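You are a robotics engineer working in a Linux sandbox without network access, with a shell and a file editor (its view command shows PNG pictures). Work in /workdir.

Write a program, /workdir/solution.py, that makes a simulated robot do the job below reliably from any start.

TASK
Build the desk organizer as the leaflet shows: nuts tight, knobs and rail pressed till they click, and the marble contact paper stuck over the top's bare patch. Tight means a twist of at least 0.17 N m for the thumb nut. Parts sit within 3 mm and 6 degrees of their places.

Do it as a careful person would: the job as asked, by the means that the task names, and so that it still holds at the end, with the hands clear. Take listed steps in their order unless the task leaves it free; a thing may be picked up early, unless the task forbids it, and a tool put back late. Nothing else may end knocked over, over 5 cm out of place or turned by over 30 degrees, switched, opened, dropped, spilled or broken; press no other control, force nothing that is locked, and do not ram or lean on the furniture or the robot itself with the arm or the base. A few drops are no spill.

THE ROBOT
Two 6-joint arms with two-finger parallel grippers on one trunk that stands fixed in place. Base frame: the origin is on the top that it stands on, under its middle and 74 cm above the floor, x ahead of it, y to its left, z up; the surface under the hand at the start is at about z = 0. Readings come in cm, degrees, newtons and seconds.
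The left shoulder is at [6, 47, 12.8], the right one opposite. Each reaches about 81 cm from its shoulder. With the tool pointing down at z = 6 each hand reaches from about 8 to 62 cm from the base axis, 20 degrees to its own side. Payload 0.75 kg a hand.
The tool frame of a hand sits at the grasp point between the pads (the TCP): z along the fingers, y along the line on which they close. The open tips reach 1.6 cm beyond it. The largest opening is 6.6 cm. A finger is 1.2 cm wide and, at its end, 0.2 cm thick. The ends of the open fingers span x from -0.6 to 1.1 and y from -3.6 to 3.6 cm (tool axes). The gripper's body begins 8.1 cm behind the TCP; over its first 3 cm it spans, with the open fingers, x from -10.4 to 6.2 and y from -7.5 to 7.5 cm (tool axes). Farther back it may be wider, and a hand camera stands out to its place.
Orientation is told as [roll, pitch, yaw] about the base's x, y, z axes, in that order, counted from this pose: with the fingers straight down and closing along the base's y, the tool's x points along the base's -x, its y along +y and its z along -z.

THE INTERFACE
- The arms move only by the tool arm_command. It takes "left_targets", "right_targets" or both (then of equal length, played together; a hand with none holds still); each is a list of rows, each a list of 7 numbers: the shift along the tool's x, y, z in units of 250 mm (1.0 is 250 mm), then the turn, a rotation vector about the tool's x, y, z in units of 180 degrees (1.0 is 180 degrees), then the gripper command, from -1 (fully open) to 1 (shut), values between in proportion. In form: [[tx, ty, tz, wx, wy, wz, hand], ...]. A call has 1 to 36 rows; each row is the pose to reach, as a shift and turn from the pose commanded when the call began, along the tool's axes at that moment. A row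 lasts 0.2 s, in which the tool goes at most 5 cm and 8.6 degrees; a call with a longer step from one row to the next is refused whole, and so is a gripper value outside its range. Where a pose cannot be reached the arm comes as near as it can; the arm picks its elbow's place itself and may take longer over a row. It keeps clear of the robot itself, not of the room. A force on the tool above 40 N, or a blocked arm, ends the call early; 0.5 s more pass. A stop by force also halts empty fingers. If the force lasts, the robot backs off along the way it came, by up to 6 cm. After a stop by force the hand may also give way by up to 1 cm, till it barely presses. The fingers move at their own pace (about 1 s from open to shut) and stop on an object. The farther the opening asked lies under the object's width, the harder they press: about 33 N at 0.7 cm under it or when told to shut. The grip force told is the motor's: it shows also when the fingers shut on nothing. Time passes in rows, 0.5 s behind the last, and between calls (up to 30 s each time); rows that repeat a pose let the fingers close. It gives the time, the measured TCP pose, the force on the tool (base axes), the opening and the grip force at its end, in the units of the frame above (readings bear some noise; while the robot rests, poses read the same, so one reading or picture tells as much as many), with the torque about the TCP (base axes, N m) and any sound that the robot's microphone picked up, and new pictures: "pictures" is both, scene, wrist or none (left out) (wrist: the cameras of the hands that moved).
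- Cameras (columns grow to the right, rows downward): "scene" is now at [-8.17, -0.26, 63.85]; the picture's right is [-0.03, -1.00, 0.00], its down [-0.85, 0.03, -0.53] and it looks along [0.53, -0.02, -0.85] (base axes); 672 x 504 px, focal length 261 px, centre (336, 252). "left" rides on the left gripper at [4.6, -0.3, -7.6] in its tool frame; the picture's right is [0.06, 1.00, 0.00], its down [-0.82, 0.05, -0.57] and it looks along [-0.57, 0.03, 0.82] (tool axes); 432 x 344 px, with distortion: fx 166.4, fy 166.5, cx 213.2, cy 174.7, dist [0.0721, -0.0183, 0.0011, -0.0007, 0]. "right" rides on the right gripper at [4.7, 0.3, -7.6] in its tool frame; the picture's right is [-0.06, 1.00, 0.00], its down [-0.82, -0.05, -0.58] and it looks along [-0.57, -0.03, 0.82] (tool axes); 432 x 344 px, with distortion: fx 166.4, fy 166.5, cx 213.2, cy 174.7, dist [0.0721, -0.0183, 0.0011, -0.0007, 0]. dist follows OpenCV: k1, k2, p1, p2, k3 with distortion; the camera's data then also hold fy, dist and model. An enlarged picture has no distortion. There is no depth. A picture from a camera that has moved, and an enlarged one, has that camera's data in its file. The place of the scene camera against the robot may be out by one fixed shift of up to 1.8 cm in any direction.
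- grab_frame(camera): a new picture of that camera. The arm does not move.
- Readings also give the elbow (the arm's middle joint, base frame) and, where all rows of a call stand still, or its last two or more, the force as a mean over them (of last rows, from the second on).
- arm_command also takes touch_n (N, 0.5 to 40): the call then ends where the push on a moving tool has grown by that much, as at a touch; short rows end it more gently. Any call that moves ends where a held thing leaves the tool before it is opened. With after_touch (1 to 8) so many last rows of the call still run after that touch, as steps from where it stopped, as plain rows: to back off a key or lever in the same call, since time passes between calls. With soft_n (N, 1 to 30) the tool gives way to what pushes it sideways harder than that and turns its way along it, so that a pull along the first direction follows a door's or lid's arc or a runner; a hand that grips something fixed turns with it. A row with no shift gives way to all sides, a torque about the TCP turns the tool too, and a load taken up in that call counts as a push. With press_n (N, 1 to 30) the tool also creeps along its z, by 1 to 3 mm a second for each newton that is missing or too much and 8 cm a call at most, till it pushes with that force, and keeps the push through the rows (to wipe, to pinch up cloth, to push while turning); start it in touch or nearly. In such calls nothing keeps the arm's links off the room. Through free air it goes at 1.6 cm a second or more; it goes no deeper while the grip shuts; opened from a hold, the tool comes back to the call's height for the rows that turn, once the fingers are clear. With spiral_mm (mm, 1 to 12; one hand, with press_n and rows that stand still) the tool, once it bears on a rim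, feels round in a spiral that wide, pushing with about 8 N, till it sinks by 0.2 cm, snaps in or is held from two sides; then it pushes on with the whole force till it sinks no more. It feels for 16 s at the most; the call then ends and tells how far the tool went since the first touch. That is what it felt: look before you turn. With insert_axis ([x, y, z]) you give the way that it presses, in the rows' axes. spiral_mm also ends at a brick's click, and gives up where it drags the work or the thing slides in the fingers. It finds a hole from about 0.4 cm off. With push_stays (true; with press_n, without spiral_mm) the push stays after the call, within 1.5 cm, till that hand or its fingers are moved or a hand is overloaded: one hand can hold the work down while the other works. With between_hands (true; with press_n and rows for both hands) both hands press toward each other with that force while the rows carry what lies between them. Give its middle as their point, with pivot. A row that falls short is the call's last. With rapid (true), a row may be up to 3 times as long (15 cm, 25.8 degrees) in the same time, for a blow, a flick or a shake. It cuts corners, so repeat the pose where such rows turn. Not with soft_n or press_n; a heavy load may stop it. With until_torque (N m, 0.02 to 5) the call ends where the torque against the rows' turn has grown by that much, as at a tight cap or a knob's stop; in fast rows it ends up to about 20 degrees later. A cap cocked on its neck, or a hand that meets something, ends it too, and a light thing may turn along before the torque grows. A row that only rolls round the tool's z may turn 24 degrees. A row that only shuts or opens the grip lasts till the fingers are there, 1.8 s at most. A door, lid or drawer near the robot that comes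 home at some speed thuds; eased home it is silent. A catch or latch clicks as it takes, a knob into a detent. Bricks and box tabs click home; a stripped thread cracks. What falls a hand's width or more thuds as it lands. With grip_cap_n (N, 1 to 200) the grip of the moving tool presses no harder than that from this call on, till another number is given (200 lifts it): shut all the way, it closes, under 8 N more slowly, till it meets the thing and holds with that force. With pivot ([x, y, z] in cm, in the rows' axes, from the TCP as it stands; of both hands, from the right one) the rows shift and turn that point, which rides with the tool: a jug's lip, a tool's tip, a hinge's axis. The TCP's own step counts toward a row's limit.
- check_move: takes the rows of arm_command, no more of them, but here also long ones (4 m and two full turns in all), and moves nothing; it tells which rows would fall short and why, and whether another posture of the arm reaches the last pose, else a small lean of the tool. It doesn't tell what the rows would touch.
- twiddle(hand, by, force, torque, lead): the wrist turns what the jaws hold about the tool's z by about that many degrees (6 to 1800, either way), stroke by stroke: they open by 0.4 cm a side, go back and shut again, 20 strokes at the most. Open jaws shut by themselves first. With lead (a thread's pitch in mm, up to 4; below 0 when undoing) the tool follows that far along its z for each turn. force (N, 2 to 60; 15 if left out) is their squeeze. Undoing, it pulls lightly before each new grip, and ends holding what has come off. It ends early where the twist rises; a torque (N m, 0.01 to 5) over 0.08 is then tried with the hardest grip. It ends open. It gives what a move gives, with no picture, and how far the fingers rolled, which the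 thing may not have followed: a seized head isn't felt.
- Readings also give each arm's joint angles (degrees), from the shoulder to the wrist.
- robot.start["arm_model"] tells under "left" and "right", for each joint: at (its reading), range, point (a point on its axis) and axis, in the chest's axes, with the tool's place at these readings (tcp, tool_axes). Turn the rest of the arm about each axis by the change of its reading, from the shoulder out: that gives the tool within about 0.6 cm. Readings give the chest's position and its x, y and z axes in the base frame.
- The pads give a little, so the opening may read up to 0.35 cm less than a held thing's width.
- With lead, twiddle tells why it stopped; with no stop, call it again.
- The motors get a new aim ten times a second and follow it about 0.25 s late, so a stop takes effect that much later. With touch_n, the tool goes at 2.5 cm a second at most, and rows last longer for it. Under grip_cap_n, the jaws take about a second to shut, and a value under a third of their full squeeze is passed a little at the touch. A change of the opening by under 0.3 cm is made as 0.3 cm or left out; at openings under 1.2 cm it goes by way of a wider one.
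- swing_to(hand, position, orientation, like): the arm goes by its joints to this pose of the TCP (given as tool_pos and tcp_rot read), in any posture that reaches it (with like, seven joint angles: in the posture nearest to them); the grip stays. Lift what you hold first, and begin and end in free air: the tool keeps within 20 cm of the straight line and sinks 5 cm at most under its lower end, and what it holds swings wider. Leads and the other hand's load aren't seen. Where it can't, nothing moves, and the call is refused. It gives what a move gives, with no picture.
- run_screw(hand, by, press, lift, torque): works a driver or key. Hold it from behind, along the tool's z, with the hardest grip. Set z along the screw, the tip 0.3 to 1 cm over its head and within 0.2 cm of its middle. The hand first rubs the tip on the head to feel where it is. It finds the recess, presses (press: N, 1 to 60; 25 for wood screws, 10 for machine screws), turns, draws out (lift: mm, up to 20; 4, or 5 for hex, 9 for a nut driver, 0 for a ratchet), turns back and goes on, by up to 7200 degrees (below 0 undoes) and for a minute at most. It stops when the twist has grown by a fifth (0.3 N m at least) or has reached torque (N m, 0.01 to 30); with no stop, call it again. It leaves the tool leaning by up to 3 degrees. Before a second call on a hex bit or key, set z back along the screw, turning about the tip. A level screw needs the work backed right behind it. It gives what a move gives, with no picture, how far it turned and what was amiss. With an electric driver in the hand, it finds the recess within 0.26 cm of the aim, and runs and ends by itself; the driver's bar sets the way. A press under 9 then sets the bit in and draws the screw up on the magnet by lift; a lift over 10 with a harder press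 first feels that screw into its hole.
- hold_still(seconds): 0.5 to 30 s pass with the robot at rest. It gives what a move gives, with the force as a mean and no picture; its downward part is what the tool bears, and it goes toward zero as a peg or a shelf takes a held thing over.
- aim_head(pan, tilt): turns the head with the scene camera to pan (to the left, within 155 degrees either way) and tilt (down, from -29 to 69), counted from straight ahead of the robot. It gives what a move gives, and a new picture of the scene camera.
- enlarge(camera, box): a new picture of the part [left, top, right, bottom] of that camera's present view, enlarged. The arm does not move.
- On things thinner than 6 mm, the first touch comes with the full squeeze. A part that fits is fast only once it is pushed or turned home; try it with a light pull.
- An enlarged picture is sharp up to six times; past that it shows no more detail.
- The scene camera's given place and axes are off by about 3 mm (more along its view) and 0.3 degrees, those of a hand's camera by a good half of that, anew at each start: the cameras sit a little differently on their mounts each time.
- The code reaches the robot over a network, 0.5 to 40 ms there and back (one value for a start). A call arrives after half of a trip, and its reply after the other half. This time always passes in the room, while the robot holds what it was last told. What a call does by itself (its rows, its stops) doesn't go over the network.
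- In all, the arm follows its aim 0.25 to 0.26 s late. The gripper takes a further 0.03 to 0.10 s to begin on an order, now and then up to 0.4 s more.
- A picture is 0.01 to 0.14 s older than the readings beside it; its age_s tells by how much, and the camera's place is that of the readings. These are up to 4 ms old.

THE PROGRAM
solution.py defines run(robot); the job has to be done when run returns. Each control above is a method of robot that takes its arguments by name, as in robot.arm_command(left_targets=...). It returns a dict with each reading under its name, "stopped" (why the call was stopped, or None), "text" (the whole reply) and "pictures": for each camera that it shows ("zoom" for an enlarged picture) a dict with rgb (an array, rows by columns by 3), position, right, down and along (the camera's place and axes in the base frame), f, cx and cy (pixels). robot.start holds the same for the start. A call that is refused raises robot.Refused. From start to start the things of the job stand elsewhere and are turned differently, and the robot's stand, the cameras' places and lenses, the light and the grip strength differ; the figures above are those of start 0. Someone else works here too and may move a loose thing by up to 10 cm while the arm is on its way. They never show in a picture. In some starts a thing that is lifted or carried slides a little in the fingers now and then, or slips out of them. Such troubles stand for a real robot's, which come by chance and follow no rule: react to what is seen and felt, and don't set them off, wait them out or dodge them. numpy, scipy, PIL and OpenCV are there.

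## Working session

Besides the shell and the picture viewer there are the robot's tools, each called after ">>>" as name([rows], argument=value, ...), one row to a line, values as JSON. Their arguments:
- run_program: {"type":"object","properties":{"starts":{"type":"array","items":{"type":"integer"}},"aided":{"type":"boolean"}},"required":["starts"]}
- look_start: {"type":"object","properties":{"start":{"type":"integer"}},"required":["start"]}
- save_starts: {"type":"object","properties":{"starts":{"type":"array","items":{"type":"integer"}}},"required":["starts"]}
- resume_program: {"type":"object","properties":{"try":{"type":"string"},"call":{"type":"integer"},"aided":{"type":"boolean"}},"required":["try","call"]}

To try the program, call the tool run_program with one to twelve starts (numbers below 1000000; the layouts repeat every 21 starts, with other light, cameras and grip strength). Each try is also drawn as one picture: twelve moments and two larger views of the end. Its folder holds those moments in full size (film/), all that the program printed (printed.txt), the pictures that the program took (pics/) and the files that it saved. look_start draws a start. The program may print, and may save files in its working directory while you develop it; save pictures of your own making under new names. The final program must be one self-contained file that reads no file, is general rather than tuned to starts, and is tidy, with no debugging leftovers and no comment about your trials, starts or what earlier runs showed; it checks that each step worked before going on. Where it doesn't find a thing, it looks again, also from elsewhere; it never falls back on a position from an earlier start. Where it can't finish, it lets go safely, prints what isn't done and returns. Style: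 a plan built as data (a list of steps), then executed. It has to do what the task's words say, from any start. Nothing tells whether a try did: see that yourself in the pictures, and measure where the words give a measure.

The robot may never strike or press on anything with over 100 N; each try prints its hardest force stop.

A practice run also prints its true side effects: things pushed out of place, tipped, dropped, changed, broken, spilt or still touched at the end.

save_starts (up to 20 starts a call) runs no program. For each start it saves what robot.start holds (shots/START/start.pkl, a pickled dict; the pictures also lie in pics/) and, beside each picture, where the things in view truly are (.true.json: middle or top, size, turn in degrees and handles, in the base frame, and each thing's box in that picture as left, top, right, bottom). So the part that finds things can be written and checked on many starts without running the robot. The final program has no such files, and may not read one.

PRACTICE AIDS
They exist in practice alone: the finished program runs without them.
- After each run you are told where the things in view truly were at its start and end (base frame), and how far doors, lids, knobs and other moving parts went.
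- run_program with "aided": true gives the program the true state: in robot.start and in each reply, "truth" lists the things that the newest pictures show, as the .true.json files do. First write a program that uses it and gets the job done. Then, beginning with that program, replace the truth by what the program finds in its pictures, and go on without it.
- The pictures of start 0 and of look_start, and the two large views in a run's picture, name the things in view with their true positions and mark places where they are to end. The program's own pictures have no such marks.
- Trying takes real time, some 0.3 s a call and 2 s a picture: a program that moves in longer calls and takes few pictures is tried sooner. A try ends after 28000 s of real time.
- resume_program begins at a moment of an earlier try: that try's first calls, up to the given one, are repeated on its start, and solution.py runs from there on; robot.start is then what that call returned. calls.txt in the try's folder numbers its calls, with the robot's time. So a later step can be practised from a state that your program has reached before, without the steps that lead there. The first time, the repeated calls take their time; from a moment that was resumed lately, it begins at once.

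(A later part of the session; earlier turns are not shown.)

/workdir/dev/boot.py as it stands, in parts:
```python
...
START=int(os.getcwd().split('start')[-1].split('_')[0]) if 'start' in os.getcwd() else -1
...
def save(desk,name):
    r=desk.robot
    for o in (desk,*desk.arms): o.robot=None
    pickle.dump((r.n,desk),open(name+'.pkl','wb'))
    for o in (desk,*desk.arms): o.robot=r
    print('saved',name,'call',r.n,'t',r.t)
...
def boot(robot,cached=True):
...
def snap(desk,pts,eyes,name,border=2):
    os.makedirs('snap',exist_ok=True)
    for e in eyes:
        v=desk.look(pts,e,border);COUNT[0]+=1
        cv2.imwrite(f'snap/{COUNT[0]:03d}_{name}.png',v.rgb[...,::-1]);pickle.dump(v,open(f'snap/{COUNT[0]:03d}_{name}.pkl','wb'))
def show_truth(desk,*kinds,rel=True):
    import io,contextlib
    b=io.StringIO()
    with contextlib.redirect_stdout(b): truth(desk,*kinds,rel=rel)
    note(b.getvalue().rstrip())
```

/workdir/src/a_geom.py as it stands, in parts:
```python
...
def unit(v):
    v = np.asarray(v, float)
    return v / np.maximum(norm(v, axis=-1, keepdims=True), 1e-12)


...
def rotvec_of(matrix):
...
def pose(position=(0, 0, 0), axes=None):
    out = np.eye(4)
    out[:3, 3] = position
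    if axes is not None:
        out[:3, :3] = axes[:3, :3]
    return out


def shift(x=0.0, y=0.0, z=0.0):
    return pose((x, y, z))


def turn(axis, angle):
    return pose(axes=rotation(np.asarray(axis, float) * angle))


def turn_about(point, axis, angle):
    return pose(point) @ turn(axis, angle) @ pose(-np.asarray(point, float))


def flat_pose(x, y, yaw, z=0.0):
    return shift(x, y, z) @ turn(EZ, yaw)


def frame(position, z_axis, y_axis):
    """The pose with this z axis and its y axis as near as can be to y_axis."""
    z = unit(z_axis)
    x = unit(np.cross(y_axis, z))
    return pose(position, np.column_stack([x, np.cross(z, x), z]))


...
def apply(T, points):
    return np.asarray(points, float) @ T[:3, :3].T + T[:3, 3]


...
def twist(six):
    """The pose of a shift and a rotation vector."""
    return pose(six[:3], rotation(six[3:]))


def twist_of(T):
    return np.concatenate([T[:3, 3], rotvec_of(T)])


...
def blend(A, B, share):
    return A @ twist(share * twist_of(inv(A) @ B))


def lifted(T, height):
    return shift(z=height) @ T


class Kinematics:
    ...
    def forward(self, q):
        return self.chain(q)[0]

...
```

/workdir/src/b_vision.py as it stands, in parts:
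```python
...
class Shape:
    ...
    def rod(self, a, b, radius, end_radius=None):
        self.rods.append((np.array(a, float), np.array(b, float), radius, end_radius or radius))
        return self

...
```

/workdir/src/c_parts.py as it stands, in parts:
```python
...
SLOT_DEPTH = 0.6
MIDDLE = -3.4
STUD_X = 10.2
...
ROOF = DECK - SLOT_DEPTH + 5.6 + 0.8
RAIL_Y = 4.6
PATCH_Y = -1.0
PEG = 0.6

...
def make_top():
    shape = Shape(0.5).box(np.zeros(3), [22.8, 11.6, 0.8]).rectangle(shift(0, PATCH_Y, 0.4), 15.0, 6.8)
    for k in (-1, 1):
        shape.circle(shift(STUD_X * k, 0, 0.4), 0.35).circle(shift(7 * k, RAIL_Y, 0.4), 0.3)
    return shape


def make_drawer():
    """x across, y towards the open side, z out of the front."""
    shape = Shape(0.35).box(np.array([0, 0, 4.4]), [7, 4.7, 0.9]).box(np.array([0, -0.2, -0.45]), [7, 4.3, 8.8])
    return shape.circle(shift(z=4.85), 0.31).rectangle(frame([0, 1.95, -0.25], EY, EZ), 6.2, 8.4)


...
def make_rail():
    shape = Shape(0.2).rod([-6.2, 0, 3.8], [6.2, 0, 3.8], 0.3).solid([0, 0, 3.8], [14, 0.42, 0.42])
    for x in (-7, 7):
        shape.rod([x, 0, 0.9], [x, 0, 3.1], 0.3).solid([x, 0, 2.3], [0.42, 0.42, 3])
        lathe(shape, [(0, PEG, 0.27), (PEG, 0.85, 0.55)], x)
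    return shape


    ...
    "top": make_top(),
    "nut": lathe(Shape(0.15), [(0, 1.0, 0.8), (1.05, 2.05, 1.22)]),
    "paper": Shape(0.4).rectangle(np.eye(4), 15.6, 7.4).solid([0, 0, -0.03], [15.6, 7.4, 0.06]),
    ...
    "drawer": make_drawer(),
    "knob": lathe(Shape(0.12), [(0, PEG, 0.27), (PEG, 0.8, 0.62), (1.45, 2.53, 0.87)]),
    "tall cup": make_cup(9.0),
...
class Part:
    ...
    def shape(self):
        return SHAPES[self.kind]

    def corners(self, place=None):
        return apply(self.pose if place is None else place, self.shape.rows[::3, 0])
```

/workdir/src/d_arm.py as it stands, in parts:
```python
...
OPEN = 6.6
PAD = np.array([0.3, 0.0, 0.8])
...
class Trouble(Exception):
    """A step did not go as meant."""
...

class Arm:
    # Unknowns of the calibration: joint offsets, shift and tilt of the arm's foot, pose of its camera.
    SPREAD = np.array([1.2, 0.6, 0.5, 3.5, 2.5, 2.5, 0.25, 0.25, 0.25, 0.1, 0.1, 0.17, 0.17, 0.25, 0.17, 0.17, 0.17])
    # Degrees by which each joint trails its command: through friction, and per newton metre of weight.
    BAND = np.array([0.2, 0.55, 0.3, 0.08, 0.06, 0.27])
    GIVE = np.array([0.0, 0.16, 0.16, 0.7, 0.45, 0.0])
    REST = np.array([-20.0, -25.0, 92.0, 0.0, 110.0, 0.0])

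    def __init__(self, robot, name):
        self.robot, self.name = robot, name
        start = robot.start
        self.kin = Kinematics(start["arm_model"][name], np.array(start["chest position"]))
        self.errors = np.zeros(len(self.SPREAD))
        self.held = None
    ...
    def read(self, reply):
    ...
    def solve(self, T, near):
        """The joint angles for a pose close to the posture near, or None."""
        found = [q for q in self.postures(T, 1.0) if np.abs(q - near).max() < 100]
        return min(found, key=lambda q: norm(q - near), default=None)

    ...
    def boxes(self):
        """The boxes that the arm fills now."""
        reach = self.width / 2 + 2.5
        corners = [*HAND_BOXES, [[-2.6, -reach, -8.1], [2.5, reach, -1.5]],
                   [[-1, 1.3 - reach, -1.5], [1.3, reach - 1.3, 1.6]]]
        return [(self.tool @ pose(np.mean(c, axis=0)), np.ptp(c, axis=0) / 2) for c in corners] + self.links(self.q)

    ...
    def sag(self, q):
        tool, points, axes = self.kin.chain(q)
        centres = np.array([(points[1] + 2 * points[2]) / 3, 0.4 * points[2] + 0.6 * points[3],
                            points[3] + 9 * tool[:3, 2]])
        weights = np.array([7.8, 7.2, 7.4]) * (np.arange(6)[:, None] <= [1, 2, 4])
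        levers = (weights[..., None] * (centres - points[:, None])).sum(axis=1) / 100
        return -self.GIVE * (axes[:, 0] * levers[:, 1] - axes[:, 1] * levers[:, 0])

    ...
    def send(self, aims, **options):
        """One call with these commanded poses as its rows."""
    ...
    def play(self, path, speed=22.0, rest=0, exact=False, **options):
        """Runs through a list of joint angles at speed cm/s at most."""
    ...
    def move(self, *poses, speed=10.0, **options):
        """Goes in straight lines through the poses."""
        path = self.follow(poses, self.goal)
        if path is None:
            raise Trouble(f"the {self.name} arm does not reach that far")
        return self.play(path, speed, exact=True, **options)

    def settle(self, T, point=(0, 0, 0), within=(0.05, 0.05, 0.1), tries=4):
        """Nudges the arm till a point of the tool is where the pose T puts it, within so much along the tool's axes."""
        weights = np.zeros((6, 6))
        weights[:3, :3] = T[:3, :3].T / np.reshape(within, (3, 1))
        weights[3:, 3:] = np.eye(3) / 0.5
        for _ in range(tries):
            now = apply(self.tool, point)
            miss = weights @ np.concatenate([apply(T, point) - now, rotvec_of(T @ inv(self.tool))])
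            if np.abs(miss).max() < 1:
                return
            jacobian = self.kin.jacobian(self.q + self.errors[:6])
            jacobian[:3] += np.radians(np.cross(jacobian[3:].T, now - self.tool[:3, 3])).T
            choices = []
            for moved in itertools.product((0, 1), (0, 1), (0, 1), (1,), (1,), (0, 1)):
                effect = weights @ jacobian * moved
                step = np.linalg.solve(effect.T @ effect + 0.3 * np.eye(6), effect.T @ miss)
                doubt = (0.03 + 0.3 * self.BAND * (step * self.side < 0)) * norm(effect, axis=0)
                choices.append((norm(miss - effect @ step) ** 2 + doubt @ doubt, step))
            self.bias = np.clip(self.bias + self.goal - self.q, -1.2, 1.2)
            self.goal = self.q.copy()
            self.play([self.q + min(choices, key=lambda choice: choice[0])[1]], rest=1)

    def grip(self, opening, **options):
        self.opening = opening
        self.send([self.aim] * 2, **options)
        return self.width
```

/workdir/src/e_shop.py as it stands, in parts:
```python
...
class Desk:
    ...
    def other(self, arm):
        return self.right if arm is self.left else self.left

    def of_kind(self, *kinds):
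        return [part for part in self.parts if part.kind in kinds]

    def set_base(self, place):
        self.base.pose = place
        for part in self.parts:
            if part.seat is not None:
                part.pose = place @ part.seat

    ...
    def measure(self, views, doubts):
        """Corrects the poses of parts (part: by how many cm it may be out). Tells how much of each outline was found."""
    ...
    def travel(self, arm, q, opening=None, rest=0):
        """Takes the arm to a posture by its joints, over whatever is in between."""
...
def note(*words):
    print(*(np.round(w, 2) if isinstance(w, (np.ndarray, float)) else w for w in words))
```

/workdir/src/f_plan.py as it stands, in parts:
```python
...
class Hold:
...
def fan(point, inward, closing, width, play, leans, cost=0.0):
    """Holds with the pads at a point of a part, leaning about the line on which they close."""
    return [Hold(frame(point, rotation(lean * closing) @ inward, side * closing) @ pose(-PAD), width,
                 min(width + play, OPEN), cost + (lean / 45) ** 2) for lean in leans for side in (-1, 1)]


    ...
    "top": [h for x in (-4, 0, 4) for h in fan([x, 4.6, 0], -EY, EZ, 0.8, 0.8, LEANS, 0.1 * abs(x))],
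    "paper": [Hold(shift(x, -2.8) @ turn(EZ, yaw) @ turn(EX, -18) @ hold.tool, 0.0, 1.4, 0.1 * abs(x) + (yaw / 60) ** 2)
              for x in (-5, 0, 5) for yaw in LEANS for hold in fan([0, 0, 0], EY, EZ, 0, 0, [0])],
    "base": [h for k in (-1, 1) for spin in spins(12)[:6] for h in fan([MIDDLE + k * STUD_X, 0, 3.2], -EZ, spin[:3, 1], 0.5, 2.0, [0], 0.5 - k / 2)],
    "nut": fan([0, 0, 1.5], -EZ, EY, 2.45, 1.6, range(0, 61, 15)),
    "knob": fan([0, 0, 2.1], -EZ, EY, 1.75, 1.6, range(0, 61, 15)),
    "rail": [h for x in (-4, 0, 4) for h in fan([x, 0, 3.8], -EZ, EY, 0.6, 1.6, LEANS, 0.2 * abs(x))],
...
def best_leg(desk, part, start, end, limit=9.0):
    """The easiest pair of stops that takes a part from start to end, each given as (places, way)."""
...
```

View /workdir/m.png

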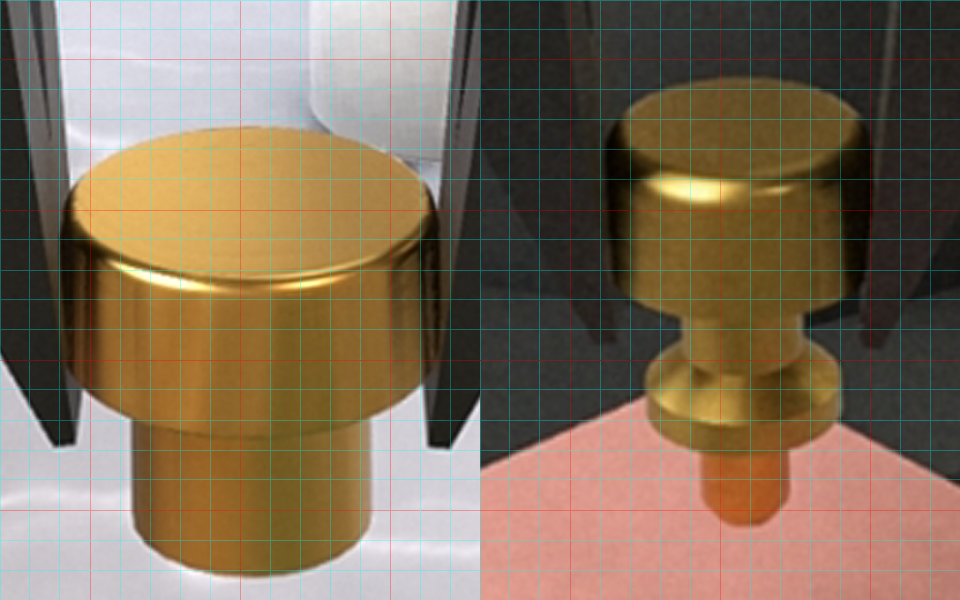

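View /workdir/m1.png

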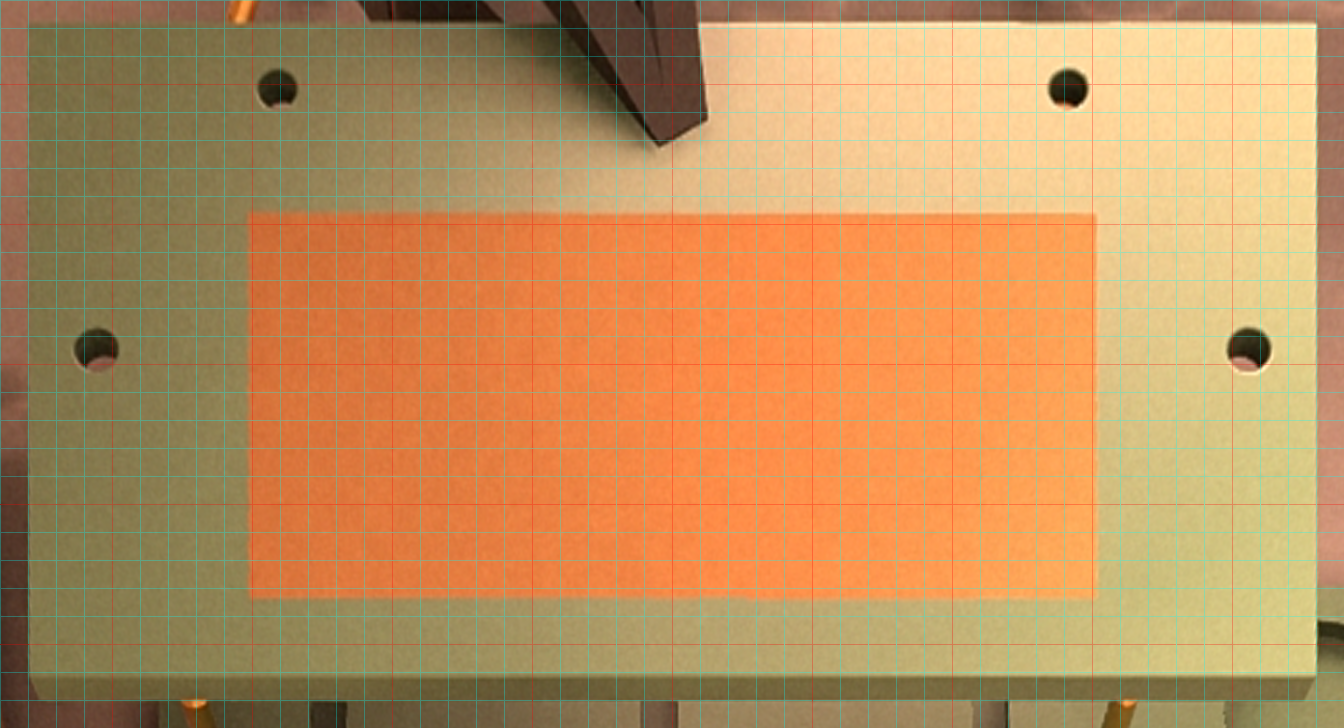

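```bash
cd /workdir; python3 - <<'E'
p='src/c_parts.py'; s=open(p).read()
s=s.replace("PEG = 0.6","PEG = 0.7")
s=s.replace("[(0, 1.0, 0.8), (1.05, 2.05, 1.22)]","[(0, 1.1, 0.79), (1.12, 2.06, 1.23)]")
s=s.replace("[(0, PEG, 0.27), (PEG, 0.8, 0.62), (1.45, 2.53, 0.87)]","[(0.05, PEG, 0.29), (PEG, 0.9, 0.65), (1.72, 2.54, 0.88)]).rod([0, 0, 1.1], [0, 0, 1.7], 0.4")
s=s.replace("[(0, PEG, 0.27), (PEG, 0.85, 0.55)]","[(0.05, PEG, 0.29), (PEG, 0.9, 0.55)]")
s=s.replace("0.4), 0.35).circle(shift(7 * k, RAIL_Y, 0.4), 0.3)","0.4), 0.38).circle(shift(7 * k, RAIL_Y, 0.4), 0.34)")
s=s.replace("shift(z=4.85), 0.31)","shift(z=4.85), 0.34)")
open(p,'w').write(s)

p='src/d_arm.py'; s=open(p).read()
s=s.replace("GIVE = np.array([0.0, 0.16, 0.16, 0.7, 0.45, 0.0])","GIVE = np.array([0.35, 0.16, 0.16, 0.7, 0.45, 1.0])")
a=s.index("    def settle(self"); b=s.index("    def grip(self")
s=s[:a]+'''    def levers(self, point):
        """Shift of a point of the tool, and turn of the tool, for a degree at each joint."""
        jacobian = self.kin.jacobian(self.q + self.errors[:6])
        jacobian[:3] += np.radians(np.cross(jacobian[3:].T, self.tool[:3, :3] @ point)).T
        return jacobian

    def surest_step(self, change, point, weights):
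        """The joint step for a small change of pose that leaves the least to the joints' friction."""
        choices, levers, wanted = [], weights @ self.levers(point), weights @ change
        for moved in itertools.product((0, 1), (0, 1), (0, 1), (1,), (1,), (0, 1)):
            effect = levers * moved
            step = np.linalg.solve(effect.T @ effect + 0.3 * np.eye(6), effect.T @ wanted)
            doubt = (0.03 + 0.3 * self.BAND * (step * self.side < 0)) * norm(effect, axis=0)
            choices.append((norm(wanted - effect @ step) ** 2 + doubt @ doubt, step))
        return min(choices, key=lambda choice: choice[0])[1]

    def settle(self, T, point, weights, tries=4):
        """Nudges the arm till a point of the tool is where the pose T puts it."""
        for _ in range(tries):
            miss = np.concatenate([apply(T, point) - apply(self.tool, point), rotvec_of(T @ inv(self.tool))])
            self.bias = np.clip(self.bias + self.goal - self.q, -1.5, 1.5)
            self.goal = self.q.copy()
            if np.abs(weights @ miss).max() < 1:
                return
            self.play([self.q + self.surest_step(miss, point, weights)], rest=1)

    def nudge(self, point, changes, weights):
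        """Shifts a point of the tool and turns the tool by a few small amounts, all counted from the present goal."""
        steps = [self.surest_step(np.resize(np.append(change, [0] * 3), 6), point, weights) for change in changes]
        self.play([self.goal + step for step in steps], speed=2, exact=True)

    def push(self, point, force, rows=4):
        """Winds up the joints so that a point of the tool pushes with this force; the next move ends it."""
        wind = self.GIVE * (force @ self.levers(point)[:3]) / np.radians(100)
        aim = self.kin.forward(self.q - self.sag(self.q) + self.bias + wind + self.BAND * np.clip(10 * wind, -1, 1))
        self.goal = self.q.copy()
        return self.send([blend(self.aim, aim, (k + 1) / rows) for k in range(rows)])

'''+s[b:]
s=s.replace('''class Arm:
''','''def tolerance(axis, across, along, angle):
    """Weights for errors in a pose: one for so many cm across or along an axis, or for so many degrees."""
    weights = np.diag([1 / across] * 3 + [1 / angle] * 3)
    weights[:3, :3] += np.outer(axis, axis) * (1 / along - 1 / across)
    return weights


class Arm:
''')
open(p,'w').write(s)

p='src/f_plan.py'; s=open(p).read()
s=s.replace('''"nut": fan([0, 0, 1.5], -EZ, EY, 2.45, 1.6, range(0, 61, 15)),''','''"nut": [Hold(frame([0, 0, 2.2], -EZ, EY), 2.5, 4.0, 0.0)] + fan([0, 0, 1.55], -EZ, EY, 2.5, 1.5, (15, 30, 45, 60), 0.5),''')
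s=s.replace('fan([0, 0, 2.1], -EZ, EY, 1.75, 1.6,','fan([0, 0, 2.15], -EZ, EY, 1.8, 1.5,')
s=s.replace("hold.tool, 0.0, 1.4,","hold.tool, 0.4, 1.4,")
open(p,'w').write(s)
E
cat > src/g_skills.py <<'E'
from f_plan import *


# ----------------------------------------------------------------------------
# Taking parts up, carrying them, and lining them up with their seats.
# ----------------------------------------------------------------------------

UP = 3 * EZ


def approach(desk, arm, T, near, **options):
    q = arm.solve(T, near)
    if q is None:
        raise Trouble(f"the {arm.name} arm does not reach that far")
    desk.travel(arm, q, rest=1, **options)


def retire(desk, arm):
    if np.abs(arm.q - Arm.REST).max() > 5:
        desk.travel(arm, Arm.REST)


def pick(desk, part, stop):
    arm, hold = stop.arm, stop.hold
    tool = inv(part.pose) @ stop.tool
    retire(desk, desk.other(arm))
    approach(desk, arm, stop.tool @ shift(z=-5), stop.q, opening=min(hold.opening + 1.5, OPEN))
    if desk.measure([desk.look(part.corners(), eye, 1.5) for eye in (arm, None)], {part: 1.0})[0] < 0.55:
        raise Trouble(f"the {part.kind} is not where it was")
    T = part.pose @ tool
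    arm.opening = hold.opening
    arm.move(T @ shift(z=-3), T, speed=6)
    arm.settle(T, PAD, tolerance(T[:3, 2], 0.08, 0.15, 0.7), 2)
    width = arm.grip(0.0)
    note('  gripped', part.kind, width, twist_of(inv(T) @ arm.tool))
    if abs(width - hold.width + 0.1) > 0.3:
        arm.grip(hold.opening)
        arm.move(T @ shift(z=-4))
        raise Trouble(f"the fingers missed the {part.kind}")
    part.grasp = twist(twist_of(inv(arm.tool) @ T) * [1, 0, 1, 0, 1, 0]) @ inv(hold.tool)
    part.seat, arm.held = None, part
    arm.move(pose(stop.way) @ T, speed=6)


def let_go(arm, opening, back=4.0):
    arm.held = None
    arm.grip(opening)
    arm.move(arm.tool @ shift(z=-back), speed=6)


class Fitting:
    """A part that is fetched and held before its seat on a host. Offsets count in the seat's axes."""

    def __init__(self, desk, part, host, seats, way=UP):
        self.desk, self.part, self.host = desk, part, host
        leg = best_leg(desk, part, ([part.pose], UP), ([host.pose @ seat for seat in seats], host.pose[:3, :3] @ way))
        take, self.stop = leg
        note('leg', part.kind, take.arm.name, take.hold.cost, take.cost, self.stop.cost, take.q, self.stop.q)
        self.arm, self.seat = take.arm, inv(host.pose) @ self.stop.place
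        self.eyes = [self.arm, None]
        pick(desk, part, take)
        approach(desk, self.arm, pose(self.stop.way + 2 * EZ) @ self.tool(), self.stop.q)

    @property
    def place(self):
        return self.host.pose @ self.seat

    def tool(self, offset=np.eye(4)):
        return self.place @ offset @ inv(self.part.grasp)

    def offset(self, point=(0, 0, 0)):
        return apply(inv(self.place) @ self.part.pose, point) - point

    def watch(self, points, side):
        """Lets the other hand look on as well, if it can."""
        self.focus = apply(self.place, points)
        helper = self.desk.other(self.arm)
        if self.desk.watch(helper, self.focus, side):
            self.eyes[1] = helper

    def look(self, doubt=0.3, border=3.5):
        views = [self.desk.look(self.focus, eye, border) for eye in self.eyes]
        doubts = {self.desk.base: min(doubt, 0.5), self.host: min(doubt, 0.5), self.part: doubt}
        if min(self.desk.measure(views, doubts)[-2:]) < 0.55:
            raise Trouble(f"the {self.part.kind} or its seat is out of sight")
        note('  seen', twist_of(inv(self.place) @ self.part.pose))

    def line_up(self, offset, point, axis, across, angle=0.6):
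        T = self.tool(offset)
        if gap(T, self.arm.tool)[0] > 0.35:
            self.arm.move(T, speed=5)
        self.arm.settle(T, apply(self.part.grasp, point), tolerance(self.place[:3, :3] @ axis, across, 0.1, angle))
        note('  lined', twist_of(inv(self.place @ offset) @ self.part.pose))

    def feel_in(self, rim, depth, point=(0, 0, 0), wiggle=0.0):
        """Lowers the part along its z onto the rim of its hole and circles there till it has sunk by depth."""
        axes, tip = self.place[:3, :3], apply(self.part.grasp, point)
        weights = tolerance(axes[:, 2], 0.03, 0.1, 0.3 if wiggle else 2.0)
        self.arm.nudge(tip, [axes[:, 2] * (rim - 0.5 - self.offset(point)[2])], weights)
        for radius in (0.1, 0.17, 0.24, 0.32):
            note('  feel', self.offset(point))
            if self.offset(point)[2] < rim - depth:
                break
            home = -self.offset(point) * [1, 1, 0] - 0.07 * EZ
            angles = np.radians(np.arange(0, 361, 45))
            circle = [np.append(axes @ (home + radius * np.array([np.cos(a), np.sin(a), 0])),
                                wiggle * np.sin(2 * a) * axes[:, 2]) for a in angles]
            self.arm.nudge(tip, circle + [axes @ home], weights)
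        note('  felt', self.offset(point))
        return self.offset(point)[2] < rim - depth

    def let_go(self, seat=None, back=4.0):
        let_go(self.arm, self.stop.hold.opening, back)
        self.part.seat = inv(self.desk.base.pose) @ self.host.pose @ (self.seat if seat is None else seat)
        self.desk.set_base(self.desk.base.pose)


def fit_wall(desk, part, seat):
    """Dips one corner into the slot, slides it into the slot's corner, and stands the panel up."""
    job = Fitting(desk, part, desk.base, [seat])
    arm, half = job.arm, part.shape.boxes[0][1]
    arm.move(job.tool(shift(z=1.6)), rest=1)
    job.watch(part.corners(np.eye(4)), arm.tool[:3, 1])
    job.look(0.8)
    outward = apply(inv(job.place), arm.kin.shoulder)[1] if part.kind == "upright" else job.seat[1, 1]
    signs = np.array([-1 if apply(job.stop.hold.tool, PAD)[0] < -0.5 else 1, np.sign(outward), 1])
    corner = half * signs * [1, 1, -1]

    def tipped(x, y, z, lean, dip):
        return (pose(signs * [x, y, z + SLOT_DEPTH]) @ turn_about(corner, EY, signs[0] * dip * 4.7 / half[0])
                @ turn_about(corner, EX, -signs[1] * lean))

    inset = -0.6 * half[1]
    job.line_up(tipped(-0.3, inset, 0.2, 10, 3), corner, EZ, 0.06)
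    way = [(-0.3, inset, -0.5, 10, 3), (-0.3, inset, -0.5, 10, 3), (-0.2, 0.1, -0.5, 10, 3), (0.12, 0.1, -0.55, 8, 3),
           (0.12, 0.0, -0.55, 8, 0), (0.1, 0.15, -0.6, 5, 0), (0.0, 0.1, -0.8, 0, 0), (-0.1, 0.0, -0.9, 0, 0), (0, 0, -0.8, 0, 0)]
    for part_way in (way[:2], way[2:4], way[4:]):
        arm.move(*(job.tool(tipped(*point)) for point in part_way), speed=2)
        note('  down', job.offset(corner))
    job.look(0.4)
    job.let_go()


def fit_top(desk, part, seat):
    job = Fitting(desk, part, desk.base, [seat @ shift(z=1.1) @ turn(EX, tilt) for tilt in (8,)])
    job.arm.move(job.tool(shift(z=1.6)), rest=1)
    job.watch(part.corners(np.eye(4)), EZ)
    job.eyes = [job.eyes[1], None] if job.eyes[1] else [None]
    job.look(0.8)
    job.line_up(turn(EX, -8) @ shift(z=1.0) @ turn(EX, 8), (0, 0, 0), EZ, 0.05, 0.3)
    job.look()
    job.arm.move(job.tool(), speed=2)
    job.look()
    job.let_go(seat)


def fit_nut(desk, part, seat):
    job = Fitting(desk, part, desk.base, [seat])
    arm = job.arm
    arm.move(job.tool(shift(z=1.8)), rest=1)
    job.watch(part.corners(shift(z=0.5)), arm.tool[:3, 1])
    job.look(0.5, 5)
    job.line_up(shift(z=1.2), (0, 0, 0), EZ, 0.04)
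    job.look(0.3, 5)
    job.line_up(shift(z=1.2), (0, 0, 0), EZ, 0.04)
    job.feel_in(1.0, 0.3)
    return job


def fit_peg(desk, part, host, seat, wiggle=0.0):
    job = Fitting(desk, part, host, [seat])
    arm = job.arm
    arm.move(job.tool(shift(z=PEG + 0.8)), rest=1)
    job.watch(part.corners(shift(z=0.5)), arm.tool[:3, 1])
    job.look(0.5)
    job.line_up(shift(z=PEG + 0.2), (0, 0, 0), EZ, 0.03, 0.25 if wiggle else 1)
    job.look()
    job.line_up(shift(z=PEG + 0.2), (0, 0, 0), EZ, 0.03, 0.25 if wiggle else 1)
    job.entered = job.feel_in(PEG, 0.22, wiggle=wiggle)
    job.look()
    return job
E
cat > solution.py <<'E'
import sys;sys.path.insert(0,'/workdir/dev')
from boot import *
def walls(desk):
    ups=sorted(desk.of_kind('upright'),key=lambda p:p.pose[0,3])
    for k,p in zip((-1,0,1),ups): fit_wall(desk,p,flat_pose(MIDDLE+8*k,-.4,90,3.8))
    fit_wall(desk,desk.of_kind('back')[0],flat_pose(MIDDLE,4.9,0,3.8))
    show_truth(desk,'upright','back');save(desk,'walls')
    fit_top(desk,desk.of_kind('top')[0],shift(MIDDLE,0,ROOF-.4));show_truth(desk,'top','back');save(desk,'top')
    p=min(desk.of_kind('nut'),key=lambda p:p.pose[0,3])
    job=fit_nut(desk,p,shift(MIDDLE+STUD_X,0,ROOF));arm=job.arm;show_truth(desk,'nut');save(desk,'nut')
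    arm.held=None;h=arm.name
    def roll(a,per=22,**k):
        n=int(abs(a)/per)+1;return arm.send([arm.aim@turn(EZ,a*(i+1)/n) for i in range(n)],**k)
    for k in range(8):
        arm.grip(4);roll(-150-arm.kin.sense*arm.q[5]);arm.grip(0,grip_cap_n=15)
        for j in range(2):
            r=roll(150,15,until_torque=.25);note('roll',arm.q[5],r['stopped'],r[h+'_torque'],r[h+'_grasp_force'],arm.tool[:3,3],arm.heard)
            if r['stopped']: break
        show_truth(desk,'nut','base',rel=False)
        if r['stopped']: break
    for j in range(5):
        r=roll(2);note('roll',arm.q[5],r['stopped'],r[h+'_torque'],arm.heard)
    arm.grip(4);show_truth(desk,'nut','base',rel=False);arm.move(lifted(arm.tool,5));retire(desk,arm);show_truth(desk,'top','back','nut')
def paper(desk):
    p=desk.of_kind('paper')[0];P=p.pose
    take,leave=best_leg(desk,p,([P],UP),([P],UP));pick(desk,p,take);arm=leave.arm;eye=desk.other(arm);T=lifted(arm.tool,-3)
    eyes=[arm,None]+[eye]*desk.watch(eye,p.corners(),P[:3,0])
    snap(desk,p.corners(),eyes,'lifted');show_truth(desk,'paper',rel=False);note(arm.width)
    arm.move(lifted(T,8));snap(desk,p.corners(),eyes,'high',4);show_truth(desk,'paper',rel=False)
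    arm.move(lifted(T,.5),speed=4);snap(desk,p.corners(),eyes,'down');show_truth(desk,'paper',rel=False)
    arm.grip(1.4);arm.held=None;show_truth(desk,'paper',rel=False)
    arm.move(pose(-4*unit(arm.tool[:3,2]*[1,1,0]))@arm.tool,speed=4);snap(desk,p.corners(),eyes,'away');show_truth(desk,'paper',rel=False);note('empty',arm.grip(0))
def press(job):
    arm=job.arm;desk=job.desk
    for n in (4,8,12,16,20,25,30) if job.entered else ():
        r=arm.push(job.part.grasp[:3,3],-n*EZ);note(n,job.offset(),r['stopped'],r[arm.name+'_contact_force'],arm.heard)
        if 'click' in arm.heard: break
    job.look();show_truth(desk,'knob','drawer',rel=False)
def knob(desk):
    p=min(desk.of_kind('knob'),key=lambda p:p.pose[1,3]);d=min(desk.of_kind('drawer'),key=lambda p:p.pose[0,3])
    desk.measure([desk.look(d.corners())],{d:1.2})
    press(fit_peg(desk,p,d,shift(z=4.85-PEG)))
def cups(desk):
    for k,y in(('short cup',-2.9),('tall cup',2.9)):
        p=desk.of_kind(k)[0];job=Fitting(desk,p,desk.base,[shift(12.5,y,1.0)]);arm=job.arm
        arm.move(job.tool(shift(z=1.8)),rest=1);job.watch(p.corners(np.eye(4)),arm.tool[:3,1]);job.look(.8)
        job.line_up(shift(z=.8),(0,0,0),EZ,.04);job.feel_in(.6,.25);job.look();job.let_go();show_truth(desk,k)
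def run(robot):
    desk=boot(robot)
    desk.measure([desk.look(desk.base.corners())],{desk.base:1.2})
    {0:walls,13:walls,8:paper,2:knob,12:cups}[START](desk)
E
cat > notes.sh <<'E'
for d in "$@"; do echo == $d; grep -vE '^cal|^errors|\[fit|^(left|right)_|^chest|^head|measure' runs/$d/notes.txt | sed 's/  */ /g' | cut -c1-220; done
E
```

```text
(no output)
```

>>> run_program(starts=[0,13,8,12,2], aided=true)

```text
start 0: the program ran to its end; ended at 313 s after 210 calls; force stops 0; side effects: none; picture: runs/011_start0/film.png
truly, at the start (base frame, cm): organizer base middle [32.0, 0.7, 4.2], turned -87.0 degrees; short upright middle [27.4, 40.1, 3.6], turned -81.0 degrees; short upright middle [29.4, 27.7, 3.6], turned -81.0 degrees; short upright middle [32.9, 34.6, 3.6], turned -81.0 degrees; back panel middle [37.5, 35.4, 3.6], turned -81.0 degrees; top panel middle [42.0, 36.1, 6.6], turned -81.0 degrees; little drawer middle [48.3, -28.7, 4.9], turned 103.0 degrees; little drawer middle [32.0, -45.2, 4.9], turned -179.0 degrees; tall cup middle [16.0, -27.1, 4.5], turned -104.0 degrees; short cup middle [8.9, -7.8, 2.3], turned -84.0 degrees; marble contact paper middle [35.8, -26.8, 6.0], turned -98.0 degrees; thumb nut middle [22.2, -8.1, 1.1], turned 173.0 degrees; thumb nut middle [63.0, -26.9, 1.1], turned 103.0 degrees; drawer knob middle [53.0, 30.0, 1.3], turned 25.0 degrees; drawer knob middle [19.3, 10.4, 1.3], turned 72.0 degrees; brass rail middle [49.3, -5.3, 2.1], turned 46.0 degrees
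truly, at the end (base frame, cm): organizer base middle [32.0, 0.6, 4.2], turned -87.0 degrees; short upright middle [31.0, 12.0, 3.8], turned -178.0 degrees; short upright middle [31.4, 3.9, 3.8], turned 3.0 degrees; short upright middle [31.8, -4.1, 3.8], turned -178.0 degrees; back panel middle [37.1, 4.2, 3.8], turned -87.0 degrees; top panel middle [31.9, 3.9, 7.6], turned -87.0 degrees; little drawer middle [48.3, -28.7, 4.9], turned 103.0 degrees; little drawer middle [32.0, -45.2, 4.9], turned -179.0 degrees; tall cup middle [16.0, -27.1, 4.5], turned -104.0 degrees; short cup middle [8.9, -7.8, 2.3], turned -84.0 degrees; marble contact paper middle [35.8, -26.8, 6.0], turned -98.0 degrees; thumb nut middle [32.3, -6.2, 8.4], turned -58.0 degrees; thumb nut middle [63.0, -26.9, 1.1], turned 103.0 degrees; drawer knob middle [53.0, 30.0, 1.3], turned 25.0 degrees; drawer knob middle [19.3, 10.4, 1.3], turned 72.0 degrees; brass rail middle [49.3, -5.3, 2.1], turned 46.0 degrees
saved walls call 98 t 134.8
saved top call 123 t 164.2
saved nut call 151 t 197.4

start 13: the program ran to its end; ended at 312 s after 205 calls; force stops 0; side effects: none; picture: runs/011_start13/film.png
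truly, at the start (base frame, cm): organizer base middle [28.0, 1.7, 4.2], turned -90.0 degrees; short upright middle [32.2, 39.8, 3.6], turned -98.0 degrees; short upright middle [30.5, 27.3, 3.6], turned -98.0 degrees; short upright middle [35.9, 32.9, 3.6], turned -98.0 degrees; back panel middle [40.5, 32.3, 3.6], turned -98.0 degrees; top panel middle [45.0, 31.7, 6.6], turned -98.0 degrees; little drawer middle [37.7, -43.3, 4.9], turned 107.0 degrees; little drawer middle [57.5, -21.6, 4.9], turned -156.0 degrees; tall cup middle [18.9, -28.2, 4.5], turned -131.0 degrees; short cup middle [23.2, -45.0, 2.3], turned 3.0 degrees; marble contact paper middle [39.4, -28.7, 6.0], turned -81.0 degrees; thumb nut middle [27.4, -17.7, 1.1], turned -162.0 degrees; thumb nut middle [21.1, -35.9, 1.1], turned 21.0 degrees; drawer knob middle [44.6, -9.1, 1.3], turned -157.0 degrees; drawer knob middle [43.2, -13.7, 1.3], turned 177.0 degrees; brass rail middle [46.8, 0.6, 2.1], turned -115.0 degrees
truly, at the end (base frame, cm): organizer base middle [27.9, 1.7, 4.2], turned -91.0 degrees; short upright middle [27.6, 5.0, 3.8], turned -1.0 degrees; short upright middle [28.1, 11.8, 2.0], turned 180.0 degrees; short upright middle [27.4, -3.0, 3.8], turned 179.0 degrees; back panel middle [33.3, 4.9, 3.8], turned -91.0 degrees; top panel middle [28.0, 5.0, 7.7], turned -91.0 degrees; little drawer middle [37.7, -43.3, 4.9], turned 107.0 degrees; little drawer middle [57.5, -21.6, 4.9], turned -156.0 degrees; tall cup middle [18.9, -28.2, 4.5], turned -131.0 degrees; short cup middle [23.2, -45.0, 2.3], turned 3.0 degrees; marble contact paper middle [39.4, -28.7, 6.0], turned -81.0 degrees; thumb nut middle [27.4, -17.7, 1.1], turned -162.0 degrees; thumb nut middle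 [27.7, -5.1, 8.4], turned 113.0 degrees; drawer knob middle [44.6, -9.1, 1.3], turned -157.0 degrees; drawer knob middle [43.2, -13.7, 1.3], turned 177.0 degrees; brass rail middle [46.8, 0.6, 2.1], turned -115.0 degrees
saved walls call 97 t 134.3
saved top call 122 t 165.3
saved nut call 146 t 196.1

start 8: the program ran to its end; ended at 30 s after 33 calls; force stops 0; side effects: none; picture: runs/011_start8/film.png
truly, at the start (base frame, cm): organizer base middle [33.1, 0.4, 4.2], turned -94.0 degrees; short upright middle [35.5, 42.3, 3.6], turned -114.0 degrees; short upright middle [30.4, 30.8, 3.6], turned -114.0 degrees; short upright middle [37.2, 34.7, 3.6], turned -114.0 degrees; back panel middle [41.4, 32.8, 3.6], turned -114.0 degrees; top panel middle [45.6, 30.9, 6.6], turned -114.0 degrees; little drawer middle [45.2, -14.8, 4.9], turned 96.0 degrees; little drawer middle [59.3, -37.5, 4.9], turned -40.0 degrees; tall cup middle [60.7, -24.4, 4.5], turned -94.0 degrees; short cup middle [28.1, -41.6, 2.3], turned -17.0 degrees; marble contact paper middle [30.9, -28.5, 6.0], turned -62.0 degrees; thumb nut middle [16.7, 1.3, 1.1], turned 66.0 degrees; thumb nut middle [39.4, -41.7, 1.1], turned 127.0 degrees; drawer knob middle [21.7, 22.0, 1.3], turned 115.0 degrees; drawer knob middle [22.2, -3.4, 1.3], turned 79.0 degrees; brass rail middle [51.2, -2.2, 2.1], turned -115.0 degrees
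truly, at the end (base frame, cm): organizer base middle [33.1, 0.4, 4.2], turned -94.0 degrees; short upright middle [35.5, 42.3, 3.6], turned -114.0 degrees; short upright middle [30.4, 30.8, 3.6], turned -114.0 degrees; short upright middle [37.2, 34.7, 3.6], turned -114.0 degrees; back panel middle [41.4, 32.8, 3.6], turned -114.0 degrees; top panel middle [45.6, 30.9, 6.6], turned -114.0 degrees; little drawer middle [45.2, -14.8, 4.9], turned 96.0 degrees; little drawer middle [59.3, -37.5, 4.9], turned -40.0 degrees; tall cup middle [60.7, -24.4, 4.5], turned -94.0 degrees; short cup middle [28.1, -41.6, 2.3], turned -17.0 degrees; marble contact paper middle [30.5, -28.2, 6.1], turned -62.0 degrees; thumb nut middle [16.7, 1.3, 1.1], turned 66.0 degrees; thumb nut middle [39.4, -41.7, 1.1], turned 127.0 degrees; drawer knob middle [21.7, 22.0, 1.3], turned 115.0 degrees; drawer knob middle [22.2, -3.4, 1.3], turned 79.0 degrees; brass rail middle [51.2, -2.2, 2.1], turned -115.0 degrees

start 12: the program crashed; ended at 10 s after 7 calls; force stops 0; side effects: none; picture: runs/011_start12/film.png
truly, at the start (base frame, cm): organizer base middle [34.4, 3.7, 4.2], turned -90.0 degrees; short upright middle [20.0, 42.4, 3.6], turned -88.0 degrees; short upright middle [20.5, 29.8, 3.6], turned -88.0 degrees; short upright middle [24.9, 36.3, 3.6], turned -88.0 degrees; back panel middle [29.5, 36.5, 3.6], turned -88.0 degrees; top panel middle [34.1, 36.7, 6.6], turned -88.0 degrees; little drawer middle [49.8, -16.8, 4.9], turned -56.0 degrees; little drawer middle [46.2, -40.3, 4.9], turned -178.0 degrees; tall cup middle [17.2, -27.3, 4.5], turned 28.0 degrees; short cup middle [14.9, 5.3, 2.3], turned 104.0 degrees; marble contact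 paper middle [38.4, -27.6, 6.0], turned -87.0 degrees; thumb nut middle [26.4, -28.1, 1.1], turned 119.0 degrees; thumb nut middle [21.9, -15.8, 1.1], turned 145.0 degrees; drawer knob middle [52.7, -0.9, 1.3], turned -83.0 degrees; drawer knob middle [52.4, 15.5, 1.3], turned 4.0 degrees; brass rail middle [50.0, 1.8, 3.2], turned -100.0 degrees
truly, at the end (base frame, cm): organizer base middle [34.4, 3.7, 4.2], turned -90.0 degrees; short upright middle [20.0, 42.4, 3.6], turned -88.0 degrees; short upright middle [20.5, 29.8, 3.6], turned -88.0 degrees; short upright middle [24.9, 36.3, 3.6], turned -88.0 degrees; back panel middle [29.5, 36.5, 3.6], turned -88.0 degrees; top panel middle [34.1, 36.7, 6.6], turned -88.0 degrees; little drawer middle [49.8, -16.8, 4.9], turned -56.0 degrees; little drawer middle [46.2, -40.3, 4.9], turned -178.0 degrees; tall cup middle [17.2, -27.3, 4.5], turned 28.0 degrees; short cup middle [20.7, 4.5, 2.3], turned 102.0 degrees; marble contact paper middle [38.4, -27.6, 6.0], turned -87.0 degrees; thumb nut middle [21.9, -15.8, 1.1], turned 145.0 degrees; drawer knob middle [52.7, -0.9, 1.3], turned -83.0 degrees; drawer knob middle [52.4, 15.5, 1.3], turned 4.0 degrees; brass rail middle [50.0, 1.8, 3.2], turned -100.0 degrees; kraft bag middle [42.8, 62.5, 6.4]
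Traceback (most recent call last):
  File "solution.py", line 51, in run
    {0:walls,13:walls,8:paper,2:knob,12:cups}[START](desk)
    ~~~~~~~~~~~~~~~~~~~~~~~~~~~~~~~~~~~~~~~~~~~~~~~~^^^^^^
  File "solution.py", line 45, in cups
    p=desk.of_kind(k)[0];job=Fitting(desk,p,desk.base,[shift(12.5,y,1.0)]);arm=job.arm
                             ~~~~~~~^^^^^^^^^^^^^^^^^^^^^^^^^^^^^^^^^^^^^^
  File "/workdir/src/g_skills.py", line 61, in __init__
    pick(desk, part, take)
    ~~~~^^^^^^^^^^^^^^^^^^
  File "/workdir/src/g_skills.py", line 29, in pick
    raise Trouble(f"the {part.kind} is not where it was")
d_arm.Trouble: the short cup is not where it was

start 2: the program ran to its end; ended at 44 s after 42 calls; force stops 0; side effects: org knob2 is still touched; picture: runs/011_start2/film.png
truly, at the start (base frame, cm): organizer base middle [26.8, 2.0, 4.2], turned -90.0 degrees; short upright middle [17.8, 37.4, 3.6], turned -83.0 degrees; short upright middle [19.5, 24.9, 3.6], turned -83.0 degrees; short upright middle [23.2, 31.7, 3.6], turned -83.0 degrees; back panel middle [27.8, 32.3, 3.6], turned -83.0 degrees; top panel middle [32.3, 32.9, 6.6], turned -83.0 degrees; little drawer middle [46.3, -18.2, 4.9], turned -75.0 degrees; little drawer middle [20.2, -20.9, 4.9], turned -77.0 degrees; tall cup middle [31.9, -50.3, 4.5], turned -60.0 degrees; short cup middle [10.3, -0.2, 2.3], turned 20.0 degrees; marble contact paper middle [33.9, -26.2, 6.0], turned -89.0 degrees; thumb nut middle [16.4, 1.0, 1.1], turned -42.0 degrees; thumb nut middle [21.2, -31.1, 1.1], turned 140.0 degrees; drawer knob middle [48.4, 10.5, 1.3], turned -152.0 degrees; drawer knob middle [48.9, -29.3, 1.3], turned -32.0 degrees; brass rail middle [41.7, 12.2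, 0.4], turned 131.0 degrees
truly, at the end (base frame, cm): organizer base middle [26.8, 2.0, 4.2], turned -90.0 degrees; short upright middle [17.8, 37.4, 3.6], turned -83.0 degrees; short upright middle [19.5, 24.9, 3.6], turned -83.0 degrees; short upright middle [23.2, 31.7, 3.6], turned -83.0 degrees; back panel middle [27.8, 32.3, 3.6], turned -83.0 degrees; top panel middle [32.3, 32.9, 6.6], turned -83.0 degrees; little drawer middle [46.3, -18.2, 4.9], turned -75.0 degrees; little drawer middle [20.4, -20.9, 4.8], turned -78.0 degrees; tall cup middle [31.9, -50.3, 4.5], turned -60.0 degrees; short cup middle [10.3, -0.2, 2.3], turned 20.0 degrees; marble contact paper middle [33.9, -26.2, 6.0], turned -89.0 degrees; thumb nut middle [16.4, 1.0, 1.1], turned -42.0 degrees; thumb nut middle [21.2, -31.1, 1.1], turned 140.0 degrees; drawer knob middle [48.4, 10.5, 1.3], turned -152.0 degrees; drawer knob middle [20.4, -20.9, 10.3], turned -47.0 degrees; brass rail middle [41.7, 12.2, 0.4], turned 131.0 degrees
```

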